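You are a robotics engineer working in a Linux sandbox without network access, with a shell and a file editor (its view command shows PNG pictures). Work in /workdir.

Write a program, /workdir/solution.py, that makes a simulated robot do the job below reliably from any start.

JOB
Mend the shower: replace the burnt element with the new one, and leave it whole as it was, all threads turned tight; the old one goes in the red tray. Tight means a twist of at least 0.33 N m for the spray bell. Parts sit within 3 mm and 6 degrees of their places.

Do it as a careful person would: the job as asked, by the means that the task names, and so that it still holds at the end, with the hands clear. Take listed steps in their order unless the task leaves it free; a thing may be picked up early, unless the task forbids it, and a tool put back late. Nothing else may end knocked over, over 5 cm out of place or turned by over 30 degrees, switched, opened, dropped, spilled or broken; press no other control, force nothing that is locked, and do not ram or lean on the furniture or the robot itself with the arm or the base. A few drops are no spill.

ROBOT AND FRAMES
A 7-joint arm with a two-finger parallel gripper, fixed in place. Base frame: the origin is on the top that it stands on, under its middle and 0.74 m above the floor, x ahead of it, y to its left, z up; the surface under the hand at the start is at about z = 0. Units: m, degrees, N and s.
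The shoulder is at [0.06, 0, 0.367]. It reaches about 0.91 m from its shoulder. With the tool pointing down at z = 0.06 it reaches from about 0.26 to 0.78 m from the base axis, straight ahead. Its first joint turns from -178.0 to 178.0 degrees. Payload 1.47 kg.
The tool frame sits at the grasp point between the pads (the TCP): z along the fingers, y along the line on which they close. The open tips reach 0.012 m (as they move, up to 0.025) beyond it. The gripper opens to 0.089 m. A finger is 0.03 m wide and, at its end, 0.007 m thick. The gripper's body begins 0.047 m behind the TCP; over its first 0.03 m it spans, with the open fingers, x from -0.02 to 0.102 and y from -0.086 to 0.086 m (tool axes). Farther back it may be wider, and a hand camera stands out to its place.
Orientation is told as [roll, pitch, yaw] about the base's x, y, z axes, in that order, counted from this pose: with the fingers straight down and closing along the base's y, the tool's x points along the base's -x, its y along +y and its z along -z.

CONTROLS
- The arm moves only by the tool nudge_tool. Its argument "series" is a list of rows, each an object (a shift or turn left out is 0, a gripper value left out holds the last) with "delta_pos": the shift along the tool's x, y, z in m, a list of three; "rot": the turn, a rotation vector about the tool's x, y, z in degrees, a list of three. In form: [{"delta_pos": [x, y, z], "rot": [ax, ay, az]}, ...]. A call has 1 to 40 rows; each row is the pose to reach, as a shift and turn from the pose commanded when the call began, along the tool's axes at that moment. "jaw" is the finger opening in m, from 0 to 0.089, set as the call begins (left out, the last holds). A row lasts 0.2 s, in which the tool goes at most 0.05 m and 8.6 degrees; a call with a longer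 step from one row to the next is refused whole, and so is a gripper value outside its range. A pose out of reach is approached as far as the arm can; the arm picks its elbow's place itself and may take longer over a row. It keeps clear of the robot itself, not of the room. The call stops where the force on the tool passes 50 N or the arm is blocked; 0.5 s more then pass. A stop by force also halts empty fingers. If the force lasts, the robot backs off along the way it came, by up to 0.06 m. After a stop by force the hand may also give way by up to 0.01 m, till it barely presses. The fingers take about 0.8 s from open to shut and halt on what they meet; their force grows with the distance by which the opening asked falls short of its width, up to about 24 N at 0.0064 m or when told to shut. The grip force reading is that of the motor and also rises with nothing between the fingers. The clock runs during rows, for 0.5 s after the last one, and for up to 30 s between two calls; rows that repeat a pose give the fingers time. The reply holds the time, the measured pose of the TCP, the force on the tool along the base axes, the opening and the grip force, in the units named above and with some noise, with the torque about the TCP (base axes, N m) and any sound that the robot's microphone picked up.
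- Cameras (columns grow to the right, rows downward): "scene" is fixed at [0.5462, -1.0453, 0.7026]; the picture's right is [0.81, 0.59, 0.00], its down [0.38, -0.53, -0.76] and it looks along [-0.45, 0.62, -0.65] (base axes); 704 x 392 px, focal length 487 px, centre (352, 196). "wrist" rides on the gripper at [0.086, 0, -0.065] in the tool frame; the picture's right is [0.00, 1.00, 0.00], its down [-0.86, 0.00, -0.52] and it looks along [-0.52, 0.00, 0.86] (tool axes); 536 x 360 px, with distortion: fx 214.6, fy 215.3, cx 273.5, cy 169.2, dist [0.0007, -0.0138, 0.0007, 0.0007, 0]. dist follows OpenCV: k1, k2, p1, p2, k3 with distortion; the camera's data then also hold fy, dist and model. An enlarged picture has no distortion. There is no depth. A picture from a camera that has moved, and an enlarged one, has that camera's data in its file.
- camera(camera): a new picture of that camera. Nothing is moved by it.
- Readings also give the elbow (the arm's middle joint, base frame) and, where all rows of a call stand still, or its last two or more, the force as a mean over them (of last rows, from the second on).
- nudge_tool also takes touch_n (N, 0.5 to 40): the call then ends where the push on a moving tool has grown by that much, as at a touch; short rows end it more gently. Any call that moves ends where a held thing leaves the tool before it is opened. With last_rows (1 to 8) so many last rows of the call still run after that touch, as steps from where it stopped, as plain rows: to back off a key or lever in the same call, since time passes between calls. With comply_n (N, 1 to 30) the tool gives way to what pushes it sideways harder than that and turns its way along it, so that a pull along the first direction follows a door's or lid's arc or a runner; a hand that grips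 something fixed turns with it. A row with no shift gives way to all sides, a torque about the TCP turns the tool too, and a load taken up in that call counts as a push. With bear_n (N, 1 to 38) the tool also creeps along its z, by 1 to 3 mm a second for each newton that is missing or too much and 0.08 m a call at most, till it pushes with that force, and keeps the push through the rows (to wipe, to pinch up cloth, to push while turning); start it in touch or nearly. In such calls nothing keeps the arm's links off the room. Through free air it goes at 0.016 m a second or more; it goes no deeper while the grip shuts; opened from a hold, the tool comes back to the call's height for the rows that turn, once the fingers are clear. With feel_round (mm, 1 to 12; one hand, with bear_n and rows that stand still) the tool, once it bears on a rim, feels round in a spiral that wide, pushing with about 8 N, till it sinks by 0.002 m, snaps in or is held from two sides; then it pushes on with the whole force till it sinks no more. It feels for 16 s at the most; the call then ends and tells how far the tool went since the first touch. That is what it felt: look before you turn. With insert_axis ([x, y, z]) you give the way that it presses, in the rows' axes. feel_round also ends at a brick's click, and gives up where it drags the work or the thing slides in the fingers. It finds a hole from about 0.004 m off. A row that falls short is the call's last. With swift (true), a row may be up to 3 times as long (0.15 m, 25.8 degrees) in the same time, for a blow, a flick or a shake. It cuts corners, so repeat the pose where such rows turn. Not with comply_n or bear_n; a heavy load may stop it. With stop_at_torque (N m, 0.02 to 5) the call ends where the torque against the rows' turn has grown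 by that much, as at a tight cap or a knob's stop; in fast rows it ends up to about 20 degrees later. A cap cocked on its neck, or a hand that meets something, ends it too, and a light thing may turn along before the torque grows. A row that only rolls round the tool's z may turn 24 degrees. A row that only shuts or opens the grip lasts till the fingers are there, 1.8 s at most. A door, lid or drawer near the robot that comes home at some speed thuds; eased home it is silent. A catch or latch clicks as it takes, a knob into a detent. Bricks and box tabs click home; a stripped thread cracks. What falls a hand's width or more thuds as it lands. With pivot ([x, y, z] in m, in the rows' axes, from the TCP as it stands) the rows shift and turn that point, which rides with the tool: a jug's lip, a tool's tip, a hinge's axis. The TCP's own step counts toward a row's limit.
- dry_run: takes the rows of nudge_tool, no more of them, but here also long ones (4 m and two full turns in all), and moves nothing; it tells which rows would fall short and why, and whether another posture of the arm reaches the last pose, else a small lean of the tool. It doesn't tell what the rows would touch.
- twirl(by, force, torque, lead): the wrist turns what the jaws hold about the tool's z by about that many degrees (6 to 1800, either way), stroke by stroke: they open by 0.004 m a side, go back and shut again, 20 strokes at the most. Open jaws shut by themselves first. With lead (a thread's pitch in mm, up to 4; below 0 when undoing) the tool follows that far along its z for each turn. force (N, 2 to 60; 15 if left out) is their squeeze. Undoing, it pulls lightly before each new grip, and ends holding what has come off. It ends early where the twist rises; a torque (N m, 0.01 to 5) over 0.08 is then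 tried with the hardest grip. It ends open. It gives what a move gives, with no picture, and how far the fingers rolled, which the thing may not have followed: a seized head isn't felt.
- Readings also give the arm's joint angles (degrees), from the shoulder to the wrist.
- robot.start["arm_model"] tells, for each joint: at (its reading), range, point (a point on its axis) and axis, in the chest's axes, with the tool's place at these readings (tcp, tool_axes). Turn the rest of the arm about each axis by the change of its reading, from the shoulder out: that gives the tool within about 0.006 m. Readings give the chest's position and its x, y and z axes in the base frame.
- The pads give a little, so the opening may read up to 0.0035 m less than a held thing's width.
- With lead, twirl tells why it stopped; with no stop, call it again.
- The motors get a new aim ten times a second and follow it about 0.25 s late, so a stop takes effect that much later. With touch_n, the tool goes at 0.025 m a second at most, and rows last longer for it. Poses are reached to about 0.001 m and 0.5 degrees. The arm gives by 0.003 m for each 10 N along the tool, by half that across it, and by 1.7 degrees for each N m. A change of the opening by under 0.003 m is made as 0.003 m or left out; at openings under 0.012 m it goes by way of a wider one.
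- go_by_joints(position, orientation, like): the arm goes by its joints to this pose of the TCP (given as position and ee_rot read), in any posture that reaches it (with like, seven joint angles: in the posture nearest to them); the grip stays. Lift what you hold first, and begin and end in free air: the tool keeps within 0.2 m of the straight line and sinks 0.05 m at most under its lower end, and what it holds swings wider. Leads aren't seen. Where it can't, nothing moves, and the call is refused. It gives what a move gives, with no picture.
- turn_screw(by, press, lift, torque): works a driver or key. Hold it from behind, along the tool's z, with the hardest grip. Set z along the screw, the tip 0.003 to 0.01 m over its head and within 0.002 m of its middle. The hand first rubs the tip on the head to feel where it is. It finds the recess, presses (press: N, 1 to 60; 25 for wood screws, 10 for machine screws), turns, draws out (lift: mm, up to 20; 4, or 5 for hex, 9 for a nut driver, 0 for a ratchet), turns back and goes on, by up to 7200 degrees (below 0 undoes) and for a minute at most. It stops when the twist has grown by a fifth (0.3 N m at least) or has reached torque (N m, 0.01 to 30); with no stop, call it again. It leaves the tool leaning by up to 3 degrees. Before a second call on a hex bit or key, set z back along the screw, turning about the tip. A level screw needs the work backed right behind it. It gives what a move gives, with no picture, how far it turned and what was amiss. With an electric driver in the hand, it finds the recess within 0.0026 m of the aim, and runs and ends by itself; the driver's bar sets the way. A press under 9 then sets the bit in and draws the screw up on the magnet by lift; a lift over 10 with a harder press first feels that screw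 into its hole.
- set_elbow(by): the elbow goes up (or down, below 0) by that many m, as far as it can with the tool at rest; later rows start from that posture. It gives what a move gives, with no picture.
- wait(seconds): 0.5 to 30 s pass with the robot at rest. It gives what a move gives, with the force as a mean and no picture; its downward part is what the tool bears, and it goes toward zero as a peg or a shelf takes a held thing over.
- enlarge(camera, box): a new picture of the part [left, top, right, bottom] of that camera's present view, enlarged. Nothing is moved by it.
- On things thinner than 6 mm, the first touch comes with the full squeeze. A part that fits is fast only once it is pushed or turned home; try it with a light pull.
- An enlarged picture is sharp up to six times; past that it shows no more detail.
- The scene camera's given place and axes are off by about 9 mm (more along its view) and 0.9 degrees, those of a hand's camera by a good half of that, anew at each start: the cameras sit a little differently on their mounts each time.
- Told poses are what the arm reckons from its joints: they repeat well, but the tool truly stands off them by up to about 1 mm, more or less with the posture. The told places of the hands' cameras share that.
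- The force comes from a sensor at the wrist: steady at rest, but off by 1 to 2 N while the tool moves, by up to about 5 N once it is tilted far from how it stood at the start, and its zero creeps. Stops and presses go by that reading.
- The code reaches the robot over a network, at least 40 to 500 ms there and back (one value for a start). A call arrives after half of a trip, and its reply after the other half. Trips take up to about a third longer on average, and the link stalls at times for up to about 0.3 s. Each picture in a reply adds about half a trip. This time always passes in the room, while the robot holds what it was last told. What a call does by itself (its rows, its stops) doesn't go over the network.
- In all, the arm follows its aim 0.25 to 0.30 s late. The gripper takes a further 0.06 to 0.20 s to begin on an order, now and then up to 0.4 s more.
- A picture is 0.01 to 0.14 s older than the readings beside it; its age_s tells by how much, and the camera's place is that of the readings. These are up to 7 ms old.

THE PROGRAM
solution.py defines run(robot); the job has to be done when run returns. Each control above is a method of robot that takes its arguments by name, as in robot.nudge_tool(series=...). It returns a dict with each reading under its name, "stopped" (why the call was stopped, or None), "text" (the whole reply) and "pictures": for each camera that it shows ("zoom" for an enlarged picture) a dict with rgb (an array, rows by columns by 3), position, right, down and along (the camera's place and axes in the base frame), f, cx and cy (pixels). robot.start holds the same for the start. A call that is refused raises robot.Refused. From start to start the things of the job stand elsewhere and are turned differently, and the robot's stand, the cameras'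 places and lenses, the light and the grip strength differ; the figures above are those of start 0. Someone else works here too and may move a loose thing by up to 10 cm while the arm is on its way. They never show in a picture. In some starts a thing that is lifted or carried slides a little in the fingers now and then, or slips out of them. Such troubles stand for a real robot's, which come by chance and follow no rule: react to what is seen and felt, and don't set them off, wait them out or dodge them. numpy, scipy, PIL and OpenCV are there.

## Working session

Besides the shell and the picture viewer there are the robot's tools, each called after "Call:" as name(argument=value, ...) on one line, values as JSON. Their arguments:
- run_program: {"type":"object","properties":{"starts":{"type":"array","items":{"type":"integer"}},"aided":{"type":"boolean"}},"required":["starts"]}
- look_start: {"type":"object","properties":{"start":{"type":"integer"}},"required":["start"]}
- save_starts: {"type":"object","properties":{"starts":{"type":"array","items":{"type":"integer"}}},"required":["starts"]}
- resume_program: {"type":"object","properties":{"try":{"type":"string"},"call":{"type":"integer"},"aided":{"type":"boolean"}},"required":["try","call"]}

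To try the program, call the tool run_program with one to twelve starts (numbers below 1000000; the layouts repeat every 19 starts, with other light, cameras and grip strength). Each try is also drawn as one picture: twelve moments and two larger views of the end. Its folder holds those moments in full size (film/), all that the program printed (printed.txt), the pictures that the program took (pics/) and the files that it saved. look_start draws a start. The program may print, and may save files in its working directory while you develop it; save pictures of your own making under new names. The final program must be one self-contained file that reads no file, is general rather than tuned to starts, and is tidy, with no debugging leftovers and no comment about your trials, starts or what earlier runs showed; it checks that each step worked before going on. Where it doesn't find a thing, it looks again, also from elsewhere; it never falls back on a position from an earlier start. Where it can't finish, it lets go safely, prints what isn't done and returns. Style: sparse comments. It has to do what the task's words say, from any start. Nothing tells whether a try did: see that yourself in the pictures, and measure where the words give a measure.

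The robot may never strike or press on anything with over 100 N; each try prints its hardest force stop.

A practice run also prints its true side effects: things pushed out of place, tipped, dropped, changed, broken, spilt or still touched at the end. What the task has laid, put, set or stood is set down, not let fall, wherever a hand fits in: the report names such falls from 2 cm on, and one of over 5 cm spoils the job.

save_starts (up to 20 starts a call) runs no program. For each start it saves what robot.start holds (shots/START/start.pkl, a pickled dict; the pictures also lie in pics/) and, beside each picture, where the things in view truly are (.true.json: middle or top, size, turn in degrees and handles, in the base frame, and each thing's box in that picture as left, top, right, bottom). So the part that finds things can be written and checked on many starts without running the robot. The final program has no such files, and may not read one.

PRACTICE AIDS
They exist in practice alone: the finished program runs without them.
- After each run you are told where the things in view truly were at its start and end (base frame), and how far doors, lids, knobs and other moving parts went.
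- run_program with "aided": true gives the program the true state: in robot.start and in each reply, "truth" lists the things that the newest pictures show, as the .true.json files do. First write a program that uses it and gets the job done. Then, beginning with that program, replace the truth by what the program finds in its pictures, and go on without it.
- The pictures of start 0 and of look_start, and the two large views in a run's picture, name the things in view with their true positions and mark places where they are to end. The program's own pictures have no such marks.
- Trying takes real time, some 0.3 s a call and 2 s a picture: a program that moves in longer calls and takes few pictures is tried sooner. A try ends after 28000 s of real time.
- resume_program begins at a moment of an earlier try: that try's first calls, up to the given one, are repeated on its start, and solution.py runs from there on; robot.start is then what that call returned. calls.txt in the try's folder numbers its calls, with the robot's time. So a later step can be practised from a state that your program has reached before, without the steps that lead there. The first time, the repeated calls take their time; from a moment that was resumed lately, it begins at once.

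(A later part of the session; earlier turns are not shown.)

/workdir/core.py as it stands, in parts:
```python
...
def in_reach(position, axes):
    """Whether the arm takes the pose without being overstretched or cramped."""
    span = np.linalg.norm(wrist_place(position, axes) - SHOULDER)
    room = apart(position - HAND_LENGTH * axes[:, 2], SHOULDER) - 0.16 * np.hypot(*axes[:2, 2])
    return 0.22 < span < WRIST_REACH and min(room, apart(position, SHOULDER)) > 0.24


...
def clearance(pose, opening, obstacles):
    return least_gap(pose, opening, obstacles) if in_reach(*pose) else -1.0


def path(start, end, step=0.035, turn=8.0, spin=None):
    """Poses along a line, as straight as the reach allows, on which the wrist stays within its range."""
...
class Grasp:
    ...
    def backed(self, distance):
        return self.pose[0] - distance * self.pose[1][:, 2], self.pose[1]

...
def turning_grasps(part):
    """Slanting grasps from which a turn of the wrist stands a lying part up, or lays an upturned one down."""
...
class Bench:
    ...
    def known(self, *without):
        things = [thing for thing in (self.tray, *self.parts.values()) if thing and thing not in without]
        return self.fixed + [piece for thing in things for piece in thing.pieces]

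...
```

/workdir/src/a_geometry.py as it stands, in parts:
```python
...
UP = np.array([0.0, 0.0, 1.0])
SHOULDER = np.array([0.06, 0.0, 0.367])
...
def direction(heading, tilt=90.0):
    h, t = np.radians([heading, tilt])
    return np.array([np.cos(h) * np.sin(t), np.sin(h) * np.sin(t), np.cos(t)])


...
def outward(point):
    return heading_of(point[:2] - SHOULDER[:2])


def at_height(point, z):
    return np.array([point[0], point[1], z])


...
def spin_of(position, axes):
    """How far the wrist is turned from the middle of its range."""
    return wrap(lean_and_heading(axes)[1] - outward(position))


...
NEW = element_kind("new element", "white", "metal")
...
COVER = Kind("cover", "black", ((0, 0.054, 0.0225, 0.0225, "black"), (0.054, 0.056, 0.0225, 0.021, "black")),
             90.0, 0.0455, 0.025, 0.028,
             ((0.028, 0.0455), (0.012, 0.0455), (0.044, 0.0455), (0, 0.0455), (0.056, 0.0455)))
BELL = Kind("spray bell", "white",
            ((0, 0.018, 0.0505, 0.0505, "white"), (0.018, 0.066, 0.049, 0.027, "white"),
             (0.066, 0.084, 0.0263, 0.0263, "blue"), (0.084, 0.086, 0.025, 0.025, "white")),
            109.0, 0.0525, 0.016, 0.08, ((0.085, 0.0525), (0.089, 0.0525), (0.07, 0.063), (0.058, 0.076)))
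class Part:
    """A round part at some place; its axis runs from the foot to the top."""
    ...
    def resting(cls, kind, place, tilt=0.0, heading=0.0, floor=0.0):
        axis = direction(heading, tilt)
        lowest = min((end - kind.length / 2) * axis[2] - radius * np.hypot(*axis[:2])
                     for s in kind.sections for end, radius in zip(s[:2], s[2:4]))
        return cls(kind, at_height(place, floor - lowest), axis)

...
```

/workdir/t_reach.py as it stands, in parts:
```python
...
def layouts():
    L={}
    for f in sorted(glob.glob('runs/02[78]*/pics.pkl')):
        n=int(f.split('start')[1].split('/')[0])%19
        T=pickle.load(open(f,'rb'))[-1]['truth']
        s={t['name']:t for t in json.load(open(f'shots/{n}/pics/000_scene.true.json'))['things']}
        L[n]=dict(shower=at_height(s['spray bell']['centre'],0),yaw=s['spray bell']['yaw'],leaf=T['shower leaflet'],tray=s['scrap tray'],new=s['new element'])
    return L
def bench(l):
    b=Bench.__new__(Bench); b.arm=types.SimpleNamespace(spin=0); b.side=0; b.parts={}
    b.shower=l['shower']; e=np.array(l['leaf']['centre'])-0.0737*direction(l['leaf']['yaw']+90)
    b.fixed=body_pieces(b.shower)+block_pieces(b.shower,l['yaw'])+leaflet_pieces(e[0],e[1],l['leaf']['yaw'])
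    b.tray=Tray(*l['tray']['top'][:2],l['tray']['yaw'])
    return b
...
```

Call:
run_program(starts=[1,3,5,10,14,16], aided=true)

```text
start 1: the program ran to its end; ended at 435 s after 227 calls; force stops 0; side effects: none; picture: runs/033_start1/film.png
truly, at the start (base frame, m): new element middle [0.324, -0.521, 0.015], turned -179.0 degrees; spray bell middle [0.184, -0.382, 0.105], turned -45.0 degrees; scrap tray top [0.409, -0.603, 0.004], turned -64.0 degrees; shower leaflet middle [0.352, -0.143, 0.133], turned -40.0 degrees; red tray middle [0.409, -0.603, 0.011], turned -64.0 degrees
truly, at the end (base frame, m): heating chamber cover middle [0.019, -0.468, 0.028], turned -27.0 degrees; new element middle [0.441, -0.444, 0.019], turned 99.0 degrees; spray bell middle [0.139, -0.56, 0.043], turned -5.0 degrees; burnt element middle [0.446, -0.493, 0.028], turned -57.0 degrees; scrap tray top [0.444, -0.487, 0.004], turned -77.0 degrees; red tray middle [0.444, -0.487, 0.011], turned -77.0 degrees; shower leaflet middle [0.352, -0.143, 0.133], turned -40.0 degrees
[136s c72] SETBACK in set_down the cover slipped out of the fingers <cover [  20.  -460.2  126.4] t0 h-117>
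Setback: the cover slipped out of the fingers.
[204s c111] HOOK drops into the tray
[208s c113] SETBACK in lay_out the new element slipped out of the fingers <new element [ 399.9 -578.8   62.4] t96 h-178>
Setback: the new element slipped out of the fingers.
[227s c125] SETBACK in take the new element slipped out of the fingers <new element [ 403.4 -574.4   48.6] t96 h-166>
Setback: the new element slipped out of the fingers.
[262s c134] SETBACK in take the hand can't get at the new element 
Setback: the hand can't get at the new element.
[285s c145] SETBACK in take the new element keeps moving 
Setback: the new element keeps moving.
[350s c174] SETBACK in take the hand can't get at the new element 
Setback: the hand can't get at the new element.
[365s c184] SETBACK in close_on the fingers met something at the new element 
Setback: the fingers met something at the new element.
[384s c195] SETBACK in close_on the fingers met something at the new element 
Setback: the fingers met something at the new element.
[398s c205] SETBACK in close_on the fingers met something at the new element 
Setback: the fingers met something at the new element.
[415s c215] SETBACK in close_on the fingers met something at the new element 
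Setback: the fingers met something at the new element.
[432s c225] SETBACK in close_on the fingers met something at the new element 
Setback: the fingers met something at the new element.
Stopped: the fingers met something at the new element. Not done: press the new element in, put the cover back, screw the spray bell on tight.

start 3: the program ran to its end; ended at 768 s after 289 calls; force stops 0; side effects: none; picture: runs/033_start3/film.png
truly, at the start (base frame, m): new element middle [0.4, -0.458, 0.015], turned -123.0 degrees; spray bell middle [0.29, -0.346, 0.105], turned -45.0 degrees; scrap tray top [0.468, -0.585, 0.004], turned -14.0 degrees; shower leaflet middle [0.413, -0.154, 0.133], turned -53.0 degrees
truly, at the end (base frame, m): heating chamber cover middle [0.299, -0.54, 0.028], turned -44.0 degrees; new element middle [0.42, -0.441, 0.024], turned 119.0 degrees; spray bell middle [0.16, -0.481, 0.043], turned 50.0 degrees; burnt element middle [0.47, -0.59, 0.028], turned -43.0 degrees; scrap tray top [0.468, -0.585, 0.004], turned -14.0 degrees; red tray middle [0.468, -0.585, 0.011], turned -14.0 degrees; shower leaflet middle [0.413, -0.154, 0.133], turned -53.0 degrees
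[218s c113] HOOK drops into the tray
[220s c115] SETBACK in lay_out the new element slipped out of the fingers <new element [ 440.5 -579.6   60.8] t95 h177>
Setback: the new element slipped out of the fingers.
[239s c127] SETBACK in lay_out there is no room to turn the new element 
Setback: there is no room to turn the new element.
[299s c146] SETBACK in lay_out there is no room to turn the new element 
Setback: there is no room to turn the new element.
[360s c165] SETBACK in lay_out there is no room to turn the new element 
Setback: there is no room to turn the new element.
[419s c184] SETBACK in lay_out there is no room to turn the new element 
Setback: there is no room to turn the new element.
[479s c203] SETBACK in lay_out there is no room to turn the new element 
Setback: there is no room to turn the new element.
[543s c223] SETBACK in lay_out there is no room to turn the new element 
Setback: there is no room to turn the new element.
[604s c242] SETBACK in lay_out there is no room to turn the new element 
Setback: there is no room to turn the new element.
[662s c261] SETBACK in lay_out there is no room to turn the new element 
Setback: there is no room to turn the new element.
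[723s c280] SETBACK in lay_out there is no room to turn the new element 
Setback: there is no room to turn the new element.
Stopped: there is no room to turn the new element. Not done: press the new element in, put the cover back, screw the spray bell on tight.

start 5: the program ran to its end; ended at 452 s after 233 calls; force stops 0; side effects: none; picture: runs/033_start5/film.png
truly, at the start (base frame, m): new element middle [0.365, -0.444, 0.015], turned 33.0 degrees; spray bell middle [0.219, -0.417, 0.105], turned -45.0 degrees; scrap tray top [0.25, -0.668, 0.004], turned 6.0 degrees; shower leaflet middle [0.418, -0.216, 0.133], turned -49.0 degrees
truly, at the end (base frame, m): spray bell middle [0.219, -0.417, 0.106], turned -137.0 degrees; burnt element middle [0.259, -0.666, 0.028], turned -32.0 degrees; scrap tray top [0.25, -0.668, 0.004], turned 6.0 degrees; shower leaflet middle [0.418, -0.216, 0.133], turned -49.0 degrees; red tray middle [0.25, -0.668, 0.011], turned 6.0 degrees
[218s c111] HOOK drops into the tray
[222s c113] SETBACK in lay_out the new element slipped out of the fingers <new element [ 221.6 -673.1   66.1] t95 h33>
Setback: the new element slipped out of the fingers.
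The shower is mended.

start 10: the program ran to its end; ended at 835 s after 301 calls; force stops 0; side effects: none; picture: runs/033_start10/film.png
truly, at the start (base frame, m): new element middle [0.526, 0.347, 0.015], turned 17.0 degrees; spray bell middle [0.573, 0.276, 0.105], turned -135.0 degrees; scrap tray top [0.401, 0.106, 0.004], turned 164.0 degrees
truly, at the end (base frame, m): heating chamber cover middle [0.44, 0.22, 0.028], turned -134.0 degrees; new element middle [0.478, 0.382, 0.024], turned -9.0 degrees; spray bell middle [0.36, 0.339, 0.043], turned -26.0 degrees; burnt element middle [0.399, 0.107, 0.028], turned -141.0 degrees; scrap tray top [0.401, 0.105, 0.004], turned 164.0 degrees; red tray middle [0.401, 0.105, 0.011], turned 164.0 degrees; shower leaflet middle [0.704, 0.048, 0.133], turned -143.0 degrees
[114s c56] SETBACK in take_off the spray bell slipped out of the fingers <spray bell [573.4 275.3 187.2] t0 h-147>
Setback: the spray bell slipped out of the fingers.
[261s c125] HOOK drops into the tray
[264s c127] SETBACK in lay_out the new element slipped out of the fingers <new element [432.   98.7  63.3] t95 h-44>
Setback: the new element slipped out of the fingers.
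[285s c139] SETBACK in lay_out there is no room to turn the new element 
Setback: there is no room to turn the new element.
[352s c159] SETBACK in lay_out there is no room to turn the new element 
Setback: there is no room to turn the new element.
[415s c178] SETBACK in lay_out there is no room to turn the new element 
Setback: there is no room to turn the new element.
[474s c197] SETBACK in lay_out there is no room to turn the new element 
Setback: there is no room to turn the new element.
[537s c216] SETBACK in lay_out there is no room to turn the new element 
Setback: there is no room to turn the new element.
[603s c235] SETBACK in lay_out there is no room to turn the new element 
Setback: there is no room to turn the new element.
[663s c254] SETBACK in lay_out there is no room to turn the new element 
Setback: there is no room to turn the new element.
[725s c273] SETBACK in lay_out there is no room to turn the new element 
Setback: there is no room to turn the new element.
[788s c292] SETBACK in lay_out there is no room to turn the new element 
Setback: there is no room to turn the new element.
Stopped: there is no room to turn the new element. Not done: press the new element in, put the cover back, screw the spray bell on tight.

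start 14: the program ran to its end; ended at 377 s after 204 calls; force stops 0; side effects: none; picture: runs/033_start14/film.png
truly, at the start (base frame, m): new element middle [0.277, -0.517, 0.015], turned 26.0 degrees; spray bell middle [0.255, -0.382, 0.105], turned -45.0 degrees; scrap tray top [0.414, -0.548, 0.004], turned -54.0 degrees
truly, at the end (base frame, m): heating chamber cover middle [0.42, -0.399, 0.028], turned -45.0 degrees; new element middle [0.397, -0.494, 0.019], turned 129.0 degrees; spray bell middle [0.1, -0.5, 0.043], turned 55.0 degrees; burnt element middle [0.42, -0.554, 0.028], turned -34.0 degrees; scrap tray top [0.405, -0.536, 0.004], turned -51.0 degrees; red tray middle [0.405, -0.536, 0.011], turned -51.0 degrees; shower leaflet middle [0.552, -0.261, 0.133], turned -29.0 degrees
[210s c111] HOOK drops into the tray
[213s c113] SETBACK in lay_out the new element slipped out of the fingers <new element [ 396.7 -528.4   63.5] t95 h27>
Setback: the new element slipped out of the fingers.
[242s c122] SETBACK in take the hand can't get at the new element 
Setback: the hand can't get at the new element.
[259s c132] SETBACK in close_on the fingers met something at the new element 
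Setback: the fingers met something at the new element.
[274s c142] SETBACK in close_on the fingers met something at the new element 
Setback: the fingers met something at the new element.
[291s c152] SETBACK in close_on the fingers met something at the new element 
Setback: the fingers met something at the new element.
[307s c162] SETBACK in close_on the fingers met something at the new element 
Setback: the fingers met something at the new element.
[324s c172] SETBACK in close_on the fingers met something at the new element 
Setback: the fingers met something at the new element.
[341s c182] SETBACK in close_on the fingers met something at the new element 
Setback: the fingers met something at the new element.
[357s c192] SETBACK in close_on the fingers met something at the new element 
Setback: the fingers met something at the new element.
[373s c202] SETBACK in close_on the fingers met something at the new element 
Setback: the fingers met something at the new element.
Stopped: the fingers met something at the new element. Not done: press the new element in, put the cover back, screw the spray bell on tight.

start 16: the program ran to its end; ended at 418 s after 171 calls; force stops 0; side effects: none; picture: runs/033_start16/film.png
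truly, at the start (base frame, m): new element middle [0.657, -0.197, 0.015], turned 107.0 degrees; spray bell middle [0.5, -0.24, 0.105], turned 0.0 degrees; scrap tray top [0.821, -0.168, 0.004], turned -24.0 degrees
truly, at the end (base frame, m): heating chamber cover middle [0.34, -0.32, 0.028], turned 0.0 degrees; new element middle [0.841, -0.115, 0.019], turned 100.0 degrees; spray bell middle [0.44, -0.419, 0.043], turned 100.0 degrees; burnt element middle [0.87, -0.125, 0.028], turned 3.0 degrees; scrap tray top [0.86, -0.122, 0.004], turned -25.0 degrees; red tray middle [0.86, -0.122, 0.011], turned -25.0 degrees; shower leaflet middle [0.571, 0.021, 0.133], turned -2.0 degrees
[223s c111] HOOK drops into the tray
[226s c113] SETBACK in lay_out the new element slipped out of the fingers <new element [ 795.1 -155.3   59.7] t103 h106>
Setback: the new element slipped out of the fingers.
[261s c122] SETBACK in take the hand can't get at the new element 
Setback: the hand can't get at the new element.
[279s c132] SETBACK in close_on the fingers met something at the new element 
Setback: the fingers met something at the new element.
[286s c137] SETBACK in take the hand can't get at the new element 
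Setback: the hand can't get at the new element.
[310s c141] SETBACK in take the hand can't get at the new element 
Setback: the hand can't get at the new element.
[346s c152] SETBACK in close_on the fingers didn't close on the new element 
Setback: the fingers didn't close on the new element.
[354s c157] SETBACK in take the hand can't get at the new element 
Setback: the hand can't get at the new element.
[372s c161] SETBACK in take the hand can't get at the new element 
Setback: the hand can't get at the new element.
[386s c165] SETBACK in take the hand can't get at the new element 
Setback: the hand can't get at the new element.
[404s c169] SETBACK in take the hand can't get at the new element 
Setback: the hand can't get at the new element.
Stopped: the hand can't get at the new element. Not done: press the new element in, put the cover back, screw the spray bell on tight.
```

```bash
cd /workdir && cat > t_up.py <<'E'
from t_reach import *
L=layouts(); b=bench(L[3]); b.fixed=b.fixed[:1]; b.tray=None
for kind in (NEW,COVER,BELL):
  for tilt in (180,kind.lying_tilt):
    for r in (0.42,0.5,0.58,0.64):
        p=at_height(SHOULDER+r*direction(-110),0); out=[]
        for spin in ((0,) if tilt==180 else (90,105,60)):
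            part=Part.resting(kind,p,tilt,outward(p)+spin+180)
            for g in turning_grasps(part):
                obs=b.known()
                poses=[g.pose,g.backed(.025),g.backed(.05)]+path(*[(q+0.05*UP,a) for q,a in (g.pose,g.then)],turn=25)+[g.then]
                out.append('%d:%s own%.0f'%(spin_of(*g.pose),''.join('+' if clearance(q,g.opening,obs)>0.025 else ('r' if not in_reach(*q) else 't' if clearance(q,g.opening,obs)==-1 else 'o') for q in poses),clearance(g.pose,g.width+.005,part.pieces)*1e4))
        print(kind.name,int(tilt),r,*out)
E
python3 t_up.py
```

```text
new element 180 0.42 -92:++++++++ own-10 -46:rrr+++++ own-10000 0:rrrr++++ own-10000 46:rrr+++++ own-10000 92:++++++++ own-10
new element 180 0.5 -92:++++++++ own-10 -46:++++++++ own-10 0:rrr+++++ own-10000 46:++++++++ own-10 92:++++++++ own-10
new element 180 0.58 -91:++++++++ own-10 -46:+++++++r own-10 0:+rr++++r own-10 46:+++++++r own-10 91:++++++++ own-10
new element 180 0.64 -91:++++++++ own-10 -46:+++++++r own-10 0:+++++++r own-10 46:+++++++r own-10 91:++++++++ own-10
new element 95 0.42 93:++++++++ own30 108:++++++++ own30 62:rrr+++++ own-10000
new element 95 0.5 92:++++++++ own30 107:++++++++ own30 62:++++++++ own30
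new element 95 0.58 92:++++++++ own30 107:+rr+++++ own30 62:++++++++ own30
new element 95 0.64 92:++r+++++ own30 107:rrr+++++ own-10000 61:+++++++r own30
cover 180 0.42 -92:++++++++ own25 -46:rrr+++++ own-10000 0:rrrr++++ own-10000 46:rrr+++++ own-10000 92:++++++++ own25
cover 180 0.5 -92:++++++++ own25 -46:++++++++ own25 0:rrr+++++ own-10000 46:++++++++ own25 92:++++++++ own25
cover 180 0.58 -91:++++++++ own25 -46:+++++++r own25 0:+rr++++r own25 46:+++++++r own25 91:++++++++ own25
cover 180 0.64 -91:++++++++ own25 -46:+++++++r own25 0:+++++++r own25 46:+++++++r own25 91:++++++++ own25
cover 90 0.42 91:++++++++ own25 106:++++++++ own25 61:rrr+++++ own-10000
cover 90 0.5 91:++++++++ own25 106:++++++++ own25 61:++++++++ own25
cover 90 0.58 91:++++++++ own25 106:++++++++ own25 61:++++++++ own25
cover 90 0.64 91:++++++++ own25 106:rrr+++++ own-10000 60:+++++++r own25
spray bell 180 0.42 -93:+++++++ own-61 -47:rrr++++ own-10000 0:rrr++++ own-10000 47:rrr++++ own-10000 93:+++++++ own-61
spray bell 180 0.5 -92:+++++++ own-61 -46:+++++++ own-61 0:rrr++++ own-10000 46:+++++++ own-61 92:+++++++ own-61
spray bell 180 0.58 -92:+++++++ own-61 -46:+++++++ own-61 0:++++++r own-61 46:+++++++ own-61 92:+++++++ own-61
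spray bell 180 0.64 -92:+++++++ own-61 -46:++++++r own-61 0:++++++r own-61 46:++++++r own-61 92:+++++++ own-61
spray bell 109 0.42 96:+++++++++ own10 111:+++++++++ own10 65:rrr++++++ own-10000
spray bell 109 0.5 95:+++++++++ own10 110:+++++++++ own10 64:+++++++++ own10
spray bell 109 0.58 94:+++++++++ own10 109:rrr++++++ own-10000 64:+++++++++ own10
spray bell 109 0.64 94:rrr++++++ own-10000 109:rrr++++++ own-10000 63:++++++++r own10
```

```bash
cd /workdir && ls && cat build.sh && wc -l src/* && cat src/e_job.py
```

```text
base.py
build.sh
cal.py
cal2.py
cal3.py
cases.pkl
ce.pkl
core.py
dv.py
ed.py
exp.py
fixes.pkl
geo.py
geo2.py
geo3.py
hook_drop.py
hook_map.py
hook_misc.py
hook_off.py
hook_shove.py
hook_survey.py
hook_tray.py
lg.sh
mont.py
old
pics
runs
samples.pkl
shots
show.sh
solution.py
src
st.py
start0
stats.py
t_a.py
t_ax.py
t_cb.py
t_cb2.py
t_ce.py
t_cl.py
t_cs.py
t_cw.py
t_dims.py
t_elbow.py
t_elbow2.py
t_elbow3.py
t_find.py
t_head.py
t_leaf.py
t_leaf2.py
t_lf.py
t_lf2.py
t_mg.py
t_moved.py
t_pics.py
t_r2.py
t_r3.py
t_reach.py
t_scene.py
t_sh.py
t_sh2.py
t_slide.py
t_small.py
t_sv.py
t_tabs.py
t_tones.py
t_up.py
v
vis.py
#!/bin/bash
cd /workdir; cat src/[a-e]_*.py > core.py
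if [ "$1" = final ]; then cp core.py solution.py; else cat core.py src/z_dev.py $1 > solution.py; fi
python3 -c "import solution" && wc -l core.py
  260 src/a_geometry.py
  175 src/b_vision.py
  166 src/c_find.py
  235 src/d_arm.py
  742 src/e_job.py
   73 src/z_dev.py
 1651 total
# ---------------------------------------------------------------- grasps

@dataclass
class Grasp:
    pose: tuple
    width: float
    cost: float
    opening: float = 0.0
    then: tuple = None

    def __post_init__(self):
        self.opening = self.opening or min(self.width + 0.02, OPEN)

    def backed(self, distance):
        return self.pose[0] - distance * self.pose[1][:, 2], self.pose[1]

    def near(self, other):
        return apart(self.pose[0], other.pose[0]) < 0.008 and angle_between(self.pose[1], other.pose[1]) < 6


def pinch(tips, axes, width):
    """The pose that puts the middle between the fingertips at a point."""
    return tips - tip_reach(width) * axes[:, 2], axes


def leaning(point, heading, lean):
    """Fingers down, but swung away from the robot by lean to reach farther."""
    return turned(direction(outward(point) - 90), lean) @ tool_axes(heading)


def top_grasp(part, heading, opening=0.0):
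    kind = part.kind
    return Grasp(pinch(part.top - kind.grip_depth * UP, tool_axes(heading), kind.width), kind.width, 0.0, opening)


def standing_grasps(part):
    return [top_grasp(part, outward(part.centre) + spin) for spin in range(-120, 121, 30)]


def loose_grasps(part):
    """Ways to take a part as it lies or stands, to put it down the same way up."""
    kind, heading = part.kind, heading_of(part.axis)
    floor = min(piece.outline()[:, 2].min() for piece in part.pieces)
    if 30 < part.tilt < 150:
        ways = [(part.foot + part.axis * height, heading + turn, width, 0.15 * rank)
                for rank, (height, width) in enumerate(kind.holds) for turn in (0, 180)]
        if kind is not BELL:
            ways += [(part.centre + direction(heading + 90) * shift, heading + turn, kind.length, 0.7 + 40 * abs(shift))
                     for shift in (-0.006, 0, 0.006) for turn in (90, 270)]
    else:
        point = part.centre + (kind.length / 2 - kind.grip_depth + 0.011) * UP
        width = kind.width if part.tilt < 30 else 2 * kind.radius
        ways = [(point, outward(point) + spin, width, 0.0) for spin in range(-150, 151, 30)]
    for (point, camera, width, cost), pitch, roll, gap in itertools.product(
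            ways, (0, -15, 15, -30, 30), (0, -10, 10), (0.02, 0.009)):
        axes = tool_axes(camera, pitch, roll)
        lowest = floor + 0.0035 + 0.015 * abs(axes[2, 0]) + (width + gap + 0.014) / 2 * abs(axes[2, 1])
        depth = min(0.011, (point[2] - lowest) / -axes[2, 2])
        if depth > 0.002 and width + gap < OPEN:
            yield Grasp(pinch(point + depth * axes[:, 2], axes, width), width,
                        cost + abs(pitch) / 30 + abs(roll) / 10 + 30 * (0.02 - gap), width + gap)


def turning_grasps(part):
    """Slanting grasps from which a turn of the wrist stands a lying part up, or lays an upturned one down."""
    kind = part.kind
    lying = part.tilt < 150
    turn = part.tilt if lying else 180 - kind.lying_tilt
    pitch = turn / 2 + 7
    for heading in [heading_of(part.axis) + 180] if lying else outward(part.centre) + np.arange(-90, 91, 45):
        axes = tool_axes(heading, pitch)
        tips = part.foot + part.axis * kind.waist
        tips = tips + axes[:, 2] * np.clip((tips[2] - 0.0155) / -axes[2, 2], -0.02, 0.008 * lying)
        start = pinch(tips, axes, kind.width)
        end = pinch(tips, tool_axes(heading, pitch - turn), kind.width)
        moved = part.carried(start, end)
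        landed = Part.resting(kind, moved.centre, moved.tilt, heading_of(moved.axis))
        if abs(spin_of(*start)) < 112:
            yield Grasp(start, kind.width, 0.0, then=(end[0] + landed.centre - moved.centre, end[1]))


# ---------------------------------------------------------------- the workbench

class Bench:
    """What stands where, and the moves that any part needs."""

    MAP = np.stack(np.meshgrid(*[np.arange(-1, 1, 0.01)] * 2, [0.0]), -1)[:, :, 0]

    def __init__(self, robot):
        self.arm = Arm(robot)
        self.shower, self.tray = None, None
        self.fixed, self.parts = [], {}
        self.bare = np.zeros(self.MAP.shape[:2], bool)
        self.closeup = None
        self.side = 0

    def known(self, *without):
        things = [thing for thing in (self.tray, *self.parts.values()) if thing and thing not in without]
        return self.fixed + [piece for thing in things for piece in thing.pieces]

    def evidence(self, view, *without):
        """The view less the known things; block and tray stay in, since parts may lie on them."""
        pieces = [piece for piece in self.known(*without) if piece.tone not in ("tan", "red")]
        return Evidence(view, pieces + STAND + (self.arm.held().pieces if self.arm.cargo else []))

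    def floor_at(self, place):
        floors = {"tan": BLOCK_TOP, "red": TRAY_FLOOR}
        return next((floors[piece.tone] for piece in self.fixed + (self.tray.whole if self.tray else [])
                     if piece.tone in floors and piece.distance(at_height(place, 0.011)) < -0.004), 0.0)

    def on_shower(self, part):
        return apart(part.centre, self.shower) < 0.04

    def note(self, seen, evidence):
        """Takes a part's new pose as known. The cover's outline doesn't tell its ends apart."""
        if seen.kind is COVER:
            seen = right_way_up(seen if seen.axis @ self.parts[COVER].axis > 0 else seen.flipped(), evidence)
        self.parts[seen.kind] = seen
        return seen

    def note_bare_table(self, view):
        u, v = np.moveaxis(view.project(self.MAP).astype(np.float32), -1, 0)
        table = np.float32((view.tones["table"] > 0) & self.evidence(view).open)
        self.bare |= (cv2.remap(table, u, v, cv2.INTER_LINEAR) > 0.9) & (view.depth(self.MAP) > 0.05)

    def note_moved_parts(self, view):
        for kind, part in list(self.parts.items()):
            evidence = self.evidence(view, part)
            if not self.on_shower(part) and evidence.match(part.seen_from(view), kind.tone) < 0.2:
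                moved = [seen for seen, match in spot_parts(kind, evidence, part.centre, 0.14) if match > 0.6]
                if moved:
                    self.note(moved[0], evidence)

    def spots(self, radius, cost):
        """Places on the bare table with room round them, the cheapest first."""
        bare = cv2.morphologyEx(np.uint8(self.bare), cv2.MORPH_CLOSE, np.ones((3, 3)))
        room = cv2.distanceTransform(bare, cv2.DIST_L2, 5)[::2, ::2].ravel() * 0.01
        places = self.MAP[::2, ::2].reshape(-1, 3)
        reach = np.hypot(*(places - SHOULDER)[:, :2].T)
        room = np.minimum(room, distance_to(self.known() + STAND, places + 0.01 * UP)) - radius
        usable = (room > 0.035) & (reach > 0.33) & (reach < 0.66)
        crowding = 3 * np.maximum(0.075 - room, 0) + 2 * np.maximum(np.abs(reach - 0.51) - 0.06, 0)
        return places[usable][np.argsort([cost(place) for place in places[usable]] + crowding[usable])]

    def travel(self, pose):
        """Up, across at the lowest clear height, and down."""
        arm, obstacles = self.arm, self.known()
        if not arm.cargo:
            arm.unwind()
        lowest = max(arm.aim[0][2], pose[0][2])
        for height in np.arange(lowest, max(lowest, 0.42) + 0.005, 0.01):
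            above = at_height(arm.aim[0], height), arm.aim[1]
            across = path(above, (at_height(pose[0], height), pose[1]), 0.03, spin=arm.spin)
            if all(least_gap(p, arm.opening, obstacles, arm.held(p)) > 0.012 for p in across):
                break
        rise = path(arm.aim, above) if height > arm.aim[0][2] + 0.002 else []
        sink = path(across[-1], pose, 0.025) if height > pose[0][2] + 0.0001 else []
        arm.follow(rise + across + sink)
        arm.raise_elbow()

    def hover(self, point, distance):
        """Goes where the wrist camera has an open view of a point; tells whether there is such a place."""
        options = []
        for spin, lean, extra in itertools.product(range(-135, 136, 45), (0, 15, 30, 45), (0, 0.06, 0.18)):
            axes = leaning(point, outward(point) + spin, lean)
            pose = point - (distance + extra) * axes[:, 2], axes
            if clearance(pose, OPEN, self.known()) > 0.015:
                sight = distance_to(self.fixed + STAND, np.linspace(point, pose[0] + axes @ EYE, 12)[1:]).min()
                options.append((lean / 40 + 6 * extra + abs(spin - self.arm.spin) / 400 + abs(spin - self.side) / 300
                                - 40 * min(sight, 0.04), pose))
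        if options:
            self.travel(min(options, key=lambda option: option[0])[1])
            self.arm.jaw(OPEN)
        return bool(options)

    def lookouts(self, place):
        """Wide views of a place, then of the table round it."""
        ring = [at_height(place, 0) + 0.2 * direction(outward(place) + a) for a in (0, 120, 240)]
        for point, distance in [(place, 0.13), (place, 0.28)] + [(point, 0.28) for point in ring]:
            if self.hover(point, distance):
                view = self.arm.look()
                self.note_moved_parts(view)
                self.note_bare_table(view)
                yield view

    def inspect(self, part):
        """The part's pose from a close-up, or None if it isn't there."""
        kind, believed = part.kind, self.parts.get(part.kind)
        self.closeup = self.evidence(self.arm.look(part.centre, 2.2 * max(kind.length, 2 * kind.radius)), believed)
        seen, match = fit_part(kind, self.closeup, part.centre, self.floor_at(part.centre))
        expected = believed and apart(seen.centre, believed.centre) < 0.008 and abs(seen.axis @ believed.axis) > 0.9
        return self.note(seen, self.closeup) if match > (0.3 if expected else 0.5) else None

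    def find(self, kind):
        near = self.parts[kind].centre if kind in self.parts else self.shower
        for view in self.lookouts(at_height(near, kind.length / 2)):
            for guess, _ in spot_parts(kind, self.evidence(view, self.parts.get(kind)), near)[:3]:
                if part := self.inspect(guess):
                    return part
        # The looks don't cover the top of the shower, so the next try feels there first.
        self.parts[kind] = Part.resting(kind, self.shower, floor=SEAT)
        raise Setback(f"the {kind.name} isn't found")

    def find_tray(self):
        for view in self.lookouts(self.tray.centre if self.tray else self.shower):
            tray, match = spot_tray(self.evidence(view))
            if match > 0.4:
                self.tray = tray
                return
        raise Setback("the red tray isn't found")

    def choose(self, part, grasps, least):
        """The best of the grasps that keep the least gap from other things, or None."""
        obstacles, best = self.known(self.parts.get(part.kind)), (np.inf, None)
        for grasp in sorted(grasps, key=lambda g: g.cost):
            spin = spin_of(*grasp.pose)
            cost = grasp.cost + abs(spin - self.side) / 450 + abs(spin - self.arm.spin) / 600
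            if cost >= best[0] or abs(spin) > 152:
                continue
            poses = [grasp.pose, grasp.backed(0.025), grasp.backed(0.05)]
            if grasp.then:
                poses += path(*[(p + 0.05 * UP, axes) for p, axes in (grasp.pose, grasp.then)], turn=25) + [grasp.then]
            gap = min(clearance(grasp.pose, grasp.width, obstacles),
                      *(clearance(pose, grasp.opening, obstacles) for pose in poses))
            cost += 150 * max(0.008 - gap, 0)
            if gap > least and cost < best[0] and clearance(grasp.pose, grasp.width + 0.005, part.pieces) > 0.001:
                best = cost, grasp
        return best[1]

    def close_on(self, part, grasp):
        """From the pose before a grasp: in, shut and check."""
        arm = self.arm
        arm.jaw(grasp.opening)
        near = grasp.backed(part.kind.grip_depth + 0.008)
        arm.move(near)
        if arm.feel(grasp.pose[0] - arm.position, 6):
            raise Setback(f"the fingers met something at the {part.kind.name}")
        arm.grip(part, grasp.width)
        del self.parts[part.kind]

    def shoves(self, part):
        """Strokes of the shut fingers that push a part over bare table, towards more room and an easy reach."""
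        obstacles = self.known(self.parts.get(part.kind)) + STAND
        outline = np.vstack([piece.outline() for piece in part.pieces])
        tips = part.centre - 0.2 * (part.centre[2] - self.floor_at(part.centre)) * UP
        for way in map(direction, range(0, 360, 30)):
            room = [distance_to(obstacles, outline + way * far).min() for far in (0, 0.015, 0.03, 0.05)]
            beyond = np.linalg.norm(self.MAP - at_height(part.centre + 0.15 * way, 0), axis=-1) < 0.04
            if min(room) < min(room[0] - 0.002, 0) or not self.bare[beyond].any():
                continue
            cost = 20 * abs(apart(part.centre + 0.05 * way, SHOULDER) - 0.5) - 40 * min(room[-1], 0.05)
            for spin, lean, back in itertools.product(range(-135, 136, 45), (0, 20, -20, 40), range(25, 90, 10)):
                axes = leaning(tips, outward(tips) + spin, lean)
                start, _ = pinch(tips - way * back / 1000, axes, 0)
                yield Grasp((start, axes), 0, cost + abs(lean) / 80 + back / 100, 0.001, (start + 0.06 * way, axes))

    def shove(self, part):
        """Pushes a part that can't be gripped to another place, if there is a way."""
        arm = self.arm
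        if stroke := self.choose(part, self.shoves(part), 0.002):
            arm.jaw(0)
            self.travel(stroke.backed(0.06))
            if not arm.feel(stroke.pose[0] - arm.position):
                arm.feel(stroke.then[0] - stroke.pose[0], 5)

    def take(self, part, grasps, least=0.002):
        """Picks a loose part up, after a last look from just before it."""
        for _ in range(3):
            planned = self.choose(part, grasps(part), least)
            if planned is None:
                self.shove(part)
                raise Setback(f"the hand can't get at the {part.kind.name}")
< truncated lines 355-477 >
...n None

    def attempt(self, step):
        """Runs a step till it works, coming at things from other sides; returns the last setback if it doesn't."""
        for side in (0, 0, 70, -70, 0, 120, -120, 0, 70, -70):
            self.side = side
            if not (setback := self.setback_in(step)):
                break
            print(f"Setback: {setback}.")
            if self.setback_in(self.free_hand) and self.arm.cargo:
                self.setback_in(self.let_go)
        return setback


# ---------------------------------------------------------------- the job

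class Repair(Bench):
    def __init__(self, robot):
        super().__init__(robot)
        self.scene = robot.start["pictures"]["scene"]
        self.tops = {}
        self.block_heading, self.contact = None, None

    def seated(self, kind, raised=0.0):
        return Part.resting(kind, self.shower, floor=SEAT + raised)

    def over_shower(self, z, spin=0.0):
        return at_height(self.shower, z), tool_axes(outward(self.shower) + spin)

    def clear_height(self):
        """The height at which the foot of a part is carried over the shower."""
        tops = [part.top[2] for part in self.parts.values() if self.on_shower(part)]
        return max([NECK_TOP, *tops]) + SLIDE + 0.015

    def shower_guesses(self):
        yield from spot_showers(Evidence(scene_view(self.scene), STAND))[:3]
        arm = self.arm
        first = outward(arm.position)
        for swing in (0, 35, 70, 105, 70, 35, 0, -35, -70, -105):
            heading = np.clip(first + swing, -160, 160)
            arm.move((at_height(SHOULDER + 0.55 * direction(heading), 0.38), tool_axes(heading)))
            view = arm.look()
            yield from spot_showers(Evidence(view.judge(view.table_colour(view.within_reach())), STAND))[:2]

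    def face_view(self, z, spin):
        """A close-up of the bell's holes, from another side if the light glares on them."""
        face = self.seated(BELL).top
        for aside in (0, 30, -30):
            self.arm.move(self.over_shower(z, spin + aside))
            view = self.arm.look(face, 0.08)
            with contextlib.suppress(Unseen):
                spray_holes(view, face)
                return view
        raise Setback("the spray holes aren't seen")

    def sight_shower(self, guess):
        """Places the shower and sets the wrist camera true on its holes; returns wide views of the bench."""
        arm, self.shower = self.arm, guess
        above = self.over_shower(0.33, np.clip(arm.spin, -120, 120))
        arm.move(above)
        arm.unwind()
        arm.move(above)
        view = arm.look()
        arm.table = view.table_colour(view.within_reach())
        places = spot_showers(Evidence(view.judge(arm.table), STAND), [guess])
        self.shower = next((place for place in places if apart(place, guess) < 0.1), guess)
        wide, close = [], []
        for z in (0.33, 0.185):
            for spin in np.array([120, 0, -120]) * (1 if arm.spin > 0 else -1):
                close.append(self.face_view(z, spin))
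                if len(wide) < 3:
                    wide.append(arm.look())
            arm.fix, face = calibrate(close, self.seated(BELL).top, arm.fix)
            self.shower = at_height(face, 0)
        return [view.corrected(arm.fix) for view in wide]

    def survey(self):
        arm = self.arm
        arm.jaw(OPEN)
        for guess in self.shower_guesses():
            if in_reach(at_height(guess, 0.33), DOWN):
                try:
                    views = self.sight_shower(guess)
                except Setback:
                    arm.rise_to(0.33)
                else:
                    return self.map_bench(views)
        raise Setback("the shower isn't found")

    def map_bench(self, views):
        self.fixed, self.parts = body_pieces(self.shower), {kind: self.seated(kind) for kind in (BURNT, COVER, BELL)}
        self.block_heading = fit_block(self.shower, [self.evidence(view) for view in views])
        self.fixed += block_pieces(self.shower, self.block_heading)
        self.fixed += fit_leaflet(self.shower, [self.evidence(view) for view in views])
        tray, match = max((spot_tray(self.evidence(view)) for view in views), key=lambda found: found[1])
        self.tray = tray if match > 0.5 else None
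        found = [f for view in views for f in spot_parts(NEW, self.evidence(view), self.shower)[:1] if f[1] > 0.5]
        if found:
            self.parts[NEW] = max(found, key=lambda f: f[1])[0]
        for view in views:
            self.note_bare_table(view)
        if not self.tray:
            self.find_tray()
        if not found:
            self.find(NEW)

    def touch_top(self, kind, most=0.014):
        """How far above its place the fingertips feel a part's top; infinite if they feel none."""
        arm = self.arm
        level = self.seated(kind).top[2] + tip_reach(0)
        self.travel(self.over_shower(level + most + 0.003, np.clip(arm.spin, -STROKE / 2, STROKE / 2)))
        arm.jaw(0)
        return arm.position[2] - level if arm.feel(-(most + 0.007) * UP) else np.inf

    def feel_top(self, kind, most=0.014):
        raised = self.touch_top(kind, most)
        self.arm.shift(0.015 * UP)
        return raised

    def grip_seated(self, kind, raised, spin, opening=0.0):
        part = self.parts[kind] = self.seated(kind, raised)
        grasp = top_grasp(part, outward(self.shower) + spin, opening)
        self.travel(grasp.backed(kind.grip_depth + 0.015))
        self.close_on(part, grasp)

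    def regrip_bell(self, spin):
        arm = self.arm
        bell = self.parts[BELL] = self.seated(BELL, arm.held().foot[2] - SEAT)
        arm.jaw(0.068)
        arm.roll(arm.spin - spin, 23)
        arm.move(top_grasp(bell, outward(self.shower) + spin).pose)
        arm.grip(bell, BELL.width)
        del self.parts[BELL]

    def unscrew(self):
        for stroke in range(9):
            if not self.holds_fast():
                return
            if stroke:
                self.regrip_bell(-STROKE / 2)
            self.arm.roll(-STROKE, 14, LEAD)
        raise Setback("the spray bell doesn't come loose")

    def fish(self, kind):
        """Gropes for an element that has fallen into the neck, whichever way up; tells whether it is caught."""
        arm = self.arm
        for spin in (0, 60, -60):
            self.travel(self.over_shower(0.15, spin))
            arm.jaw(0.085)
            arm.feel((NECK_TOP + 0.0235 - arm.position[2]) * UP)
            arm.jaw(0)
            if 0.018 < arm.opening < 0.056:
                arm.hold(Part(kind, self.shower + NECK_TOP * UP, arm.axes[:, 0]))
                del self.parts[kind]
                return True
            arm.jaw(0.085)
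        return False

    def catch(self, kind):
        """Grips a part on the shower, in its place or where a setback has left it; tells whether it is there."""
        untouched = kind not in self.tops and kind is not NEW
        if kind in (NEW, BURNT) and not untouched:
            return self.fish(kind)
        raised = self.feel_top(kind, 0.006 if untouched else 0.055)
        if raised == np.inf:
            return False
        self.tops.setdefault(kind, raised)
        self.grip_seated(kind, raised, -STROKE / 2 * (kind is BELL), 0 if untouched else OPEN)
        return True

    def take_off(self, kind):
        """Lifts the part off the shower if it is there; tells whether it was."""
        if not (self.on_shower(self.parts[kind]) and self.catch(kind)):
            return False
        if kind is BELL:
            self.unscrew()
        self.arm.shift(0.012 * UP, 0.003)
        self.arm.shift((self.clear_height() - self.arm.held().foot[2]) * UP, 0.012)
        return True

    def set_aside(self, kind):
        if self.take_off(kind):
            self.park()
        else:
            self.find(kind)

    def fetch(self, kind, grasps):
        """Takes a part upright from the table; one that a setback has left on the shower is put there first."""
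        if self.take_off(kind):
            self.park()
        self.take(self.upright(kind, grasps), grasps)

    def tray_pose(self):
        for lean, turn in itertools.product(range(0, 46, 5), (0, 45, -45, 90, -90, 135, -135, 180)):
            pose = self.pose_at(self.tray.centre, turn, lean)
            if pose and clearance(pose, 0.045, self.known(self.tray)) > 0.01:
                return pose
        raise Setback("the red tray is out of reach")

    def into_tray(self):
        for _ in range(3):
            pose, believed = self.tray_pose(), self.tray.centre
            self.travel((pose[0] + 0.045 * UP, pose[1]))
            tray, match = spot_tray(self.evidence(self.arm.look()), [believed])
            if match < 0.3:
                break
            if apart(tray.centre, believed) < 0.015:
                return self.set_down(pose)
            self.tray = tray
        raise Setback("the red tray is no longer where it was seen")

    def burnt_out(self):
        self.find_tray()
        if not self.take_off(BURNT):
            part = self.find(BURNT)
            if self.floor_at(part.centre) == TRAY_FLOOR:
                return
            self.take(part, loose_grasps)
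        if self.floor_at(self.into_tray().centre) != TRAY_FLOOR:
            raise Setback("the burnt element doesn't lie in the tray")

    def carry_over(self, heading):
        """Brings the held part over the shower and sees how it sits in the fingers."""
        arm, axes = self.arm, tool_axes(heading)
        self.travel((at_height(self.shower, self.clear_height()) - arm.held((np.zeros(3), axes)).foot, axes))
        self.closeup = Evidence(arm.look(arm.held().centre, 0.1))
        arm.hold(fit_slide(arm.held(), self.closeup))

    def lower(self, highest):
        """Feels the held part down, round about if it sticks, till its foot is under the highest level; lets go."""
        arm = self.arm
        for z in (NECK_TOP + 0.006, SEAT - 0.006, SEAT - 0.026):
            if arm.feel((at_height(self.shower, z) - arm.held().foot) * [0.5, 0.5, 1], 4):
                break
        middle, axes = arm.aim
        for probe in range(10):
            if not highest < arm.held().foot[2] < SEAT + 0.03:
                break
            lifted = middle[2] + 0.004
            aside = middle + (0.001 + 0.00015 * probe) * direction(137.5 * probe)
            arm.follow([(at_height(place, lifted), axes) for place in (arm.aim[0], aside)])
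            arm.feel(-0.025 * UP, 5)
        if arm.held().foot[2] > highest:
            raise Setback(f"the {arm.cargo.kind.name} doesn't go down into its place")
        self.let_go(0.03)

    def tab_grasps(self, part):
        heading = tab_heading(part, self.closeup)
        return [top_grasp(part, heading + turn) for turn in (0, 180)]

    def read_contact(self):
        """The contact's heading; where it runs along a side of the block, that gives it more finely."""
        for spin in (0, 60, -60):
            self.travel(self.over_shower(0.125, spin))
            with contextlib.suppress(Unseen):
                heading = blade_heading(self.shower, Evidence(self.arm.look(self.shower + SEAT * UP, 0.05)))
                askew = wrap(heading - self.block_heading, 90)
                return heading - askew if abs(askew) < 10 else heading
        raise Setback("the contact in the seat isn't seen")

    def press_home(self):
        """Presses on the element's top, ever harder, till it clicks."""
        arm = self.arm
        if self.touch_top(NEW) > 0.004:
            raise Setback("the new element doesn't stand in its seat")
        for _ in range(25):
            if arm.clicked or arm.force[2] > 40:
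                break
            arm.shift(np.r_[arm.force[:2] * 0.0002, -0.002], rest=2)
        arm.shift(arm.position - arm.aim[0] + 0.008 * UP, 0.006)
        if self.feel_top(NEW, 0.004) > self.tops[BURNT] + (0.002 if arm.clicked else 0.0006):
            raise Setback("the new element doesn't click home")

    def element_in(self):
        if self.contact is None:
            self.contact = self.read_contact()
        self.fetch(NEW, self.tab_grasps)
        ahead = outward(self.shower)
        self.carry_over(ahead + wrap(self.contact - ahead, 180))
        with contextlib.suppress(Unseen):
            self.arm.roll(wrap(tab_heading(self.arm.held(), self.closeup) - self.contact, 180), 8)
        self.arm.clicked = False
        self.lower(SEAT + 0.0055)
        self.press_home()

    def cover_on(self):
        self.fetch(COVER, standing_grasps)
        ahead = outward(self.shower)
        self.carry_over(ahead + np.clip(wrap(self.arm.heading - ahead), -150, 150))
        self.lower(SEAT + 0.005)
        if self.feel_top(COVER) > self.tops[COVER] + 0.0015:
            raise Setback("the cover doesn't sit in its place")

    def screw_on(self):
        for _ in range(8):
            self.arm.shift(-0.0015 * UP)
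            self.arm.roll(STROKE, 8, LEAD, stop_at_torque=0.12)
            if self.arm.stopped:
                return
            self.regrip_bell(STROKE / 2)
        raise Setback("the spray bell's thread doesn't take")

    def tighten(self):
        """Turns the bell on in small steps, reading the twist after each."""
        arm = self.arm
        for _ in range(3):
            self.regrip_bell(60)
            zero, twist = arm.twist, 0.0
            for _ in range(30):
                arm.roll(2)
                twist = max(twist, arm.twist - zero)
                if twist > TWIST_WANTED:
                    break
            if twist > TWIST_ENOUGH:
                return
        raise Setback("the spray bell doesn't get tight")

    def bell_on(self):
        self.fetch(BELL, standing_grasps)
        self.carry_over(outward(self.shower) + STROKE / 2)
        self.lower(NECK_TOP - 0.002)
        raised = self.feel_top(BELL, 0.02)
        if raised > 0.013:
            raise Setback("the spray bell doesn't sit on its thread")
        self.grip_seated(BELL, raised, STROKE / 2)
        self.screw_on()
        self.tighten()
        self.let_go(0.03)
        if self.feel_top(BELL, 0.006) > self.tops[BELL] + 0.0015:
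            raise Setback("the spray bell has gone on askew")


def run(robot):
    job = Repair(robot)
    steps = {"find the shower and the parts": job.survey,
             "unscrew the spray bell": lambda: job.set_aside(BELL),
             "take off the cover": lambda: job.set_aside(COVER),
             "put the burnt element in the red tray": job.burnt_out,
             "press the new element in": job.element_in,
             "put the cover back": job.cover_on,
             "screw the spray bell on tight": job.bell_on}
    for number, step in enumerate(steps.values()):
        if setback := job.attempt(step):
            print(f"Stopped: {setback}. Not done: {', '.join(list(steps)[number:])}.")
            break
    else:
        print("The shower is mended.")
    job.setback_in(lambda: job.arm.rise_to(0.3))
```

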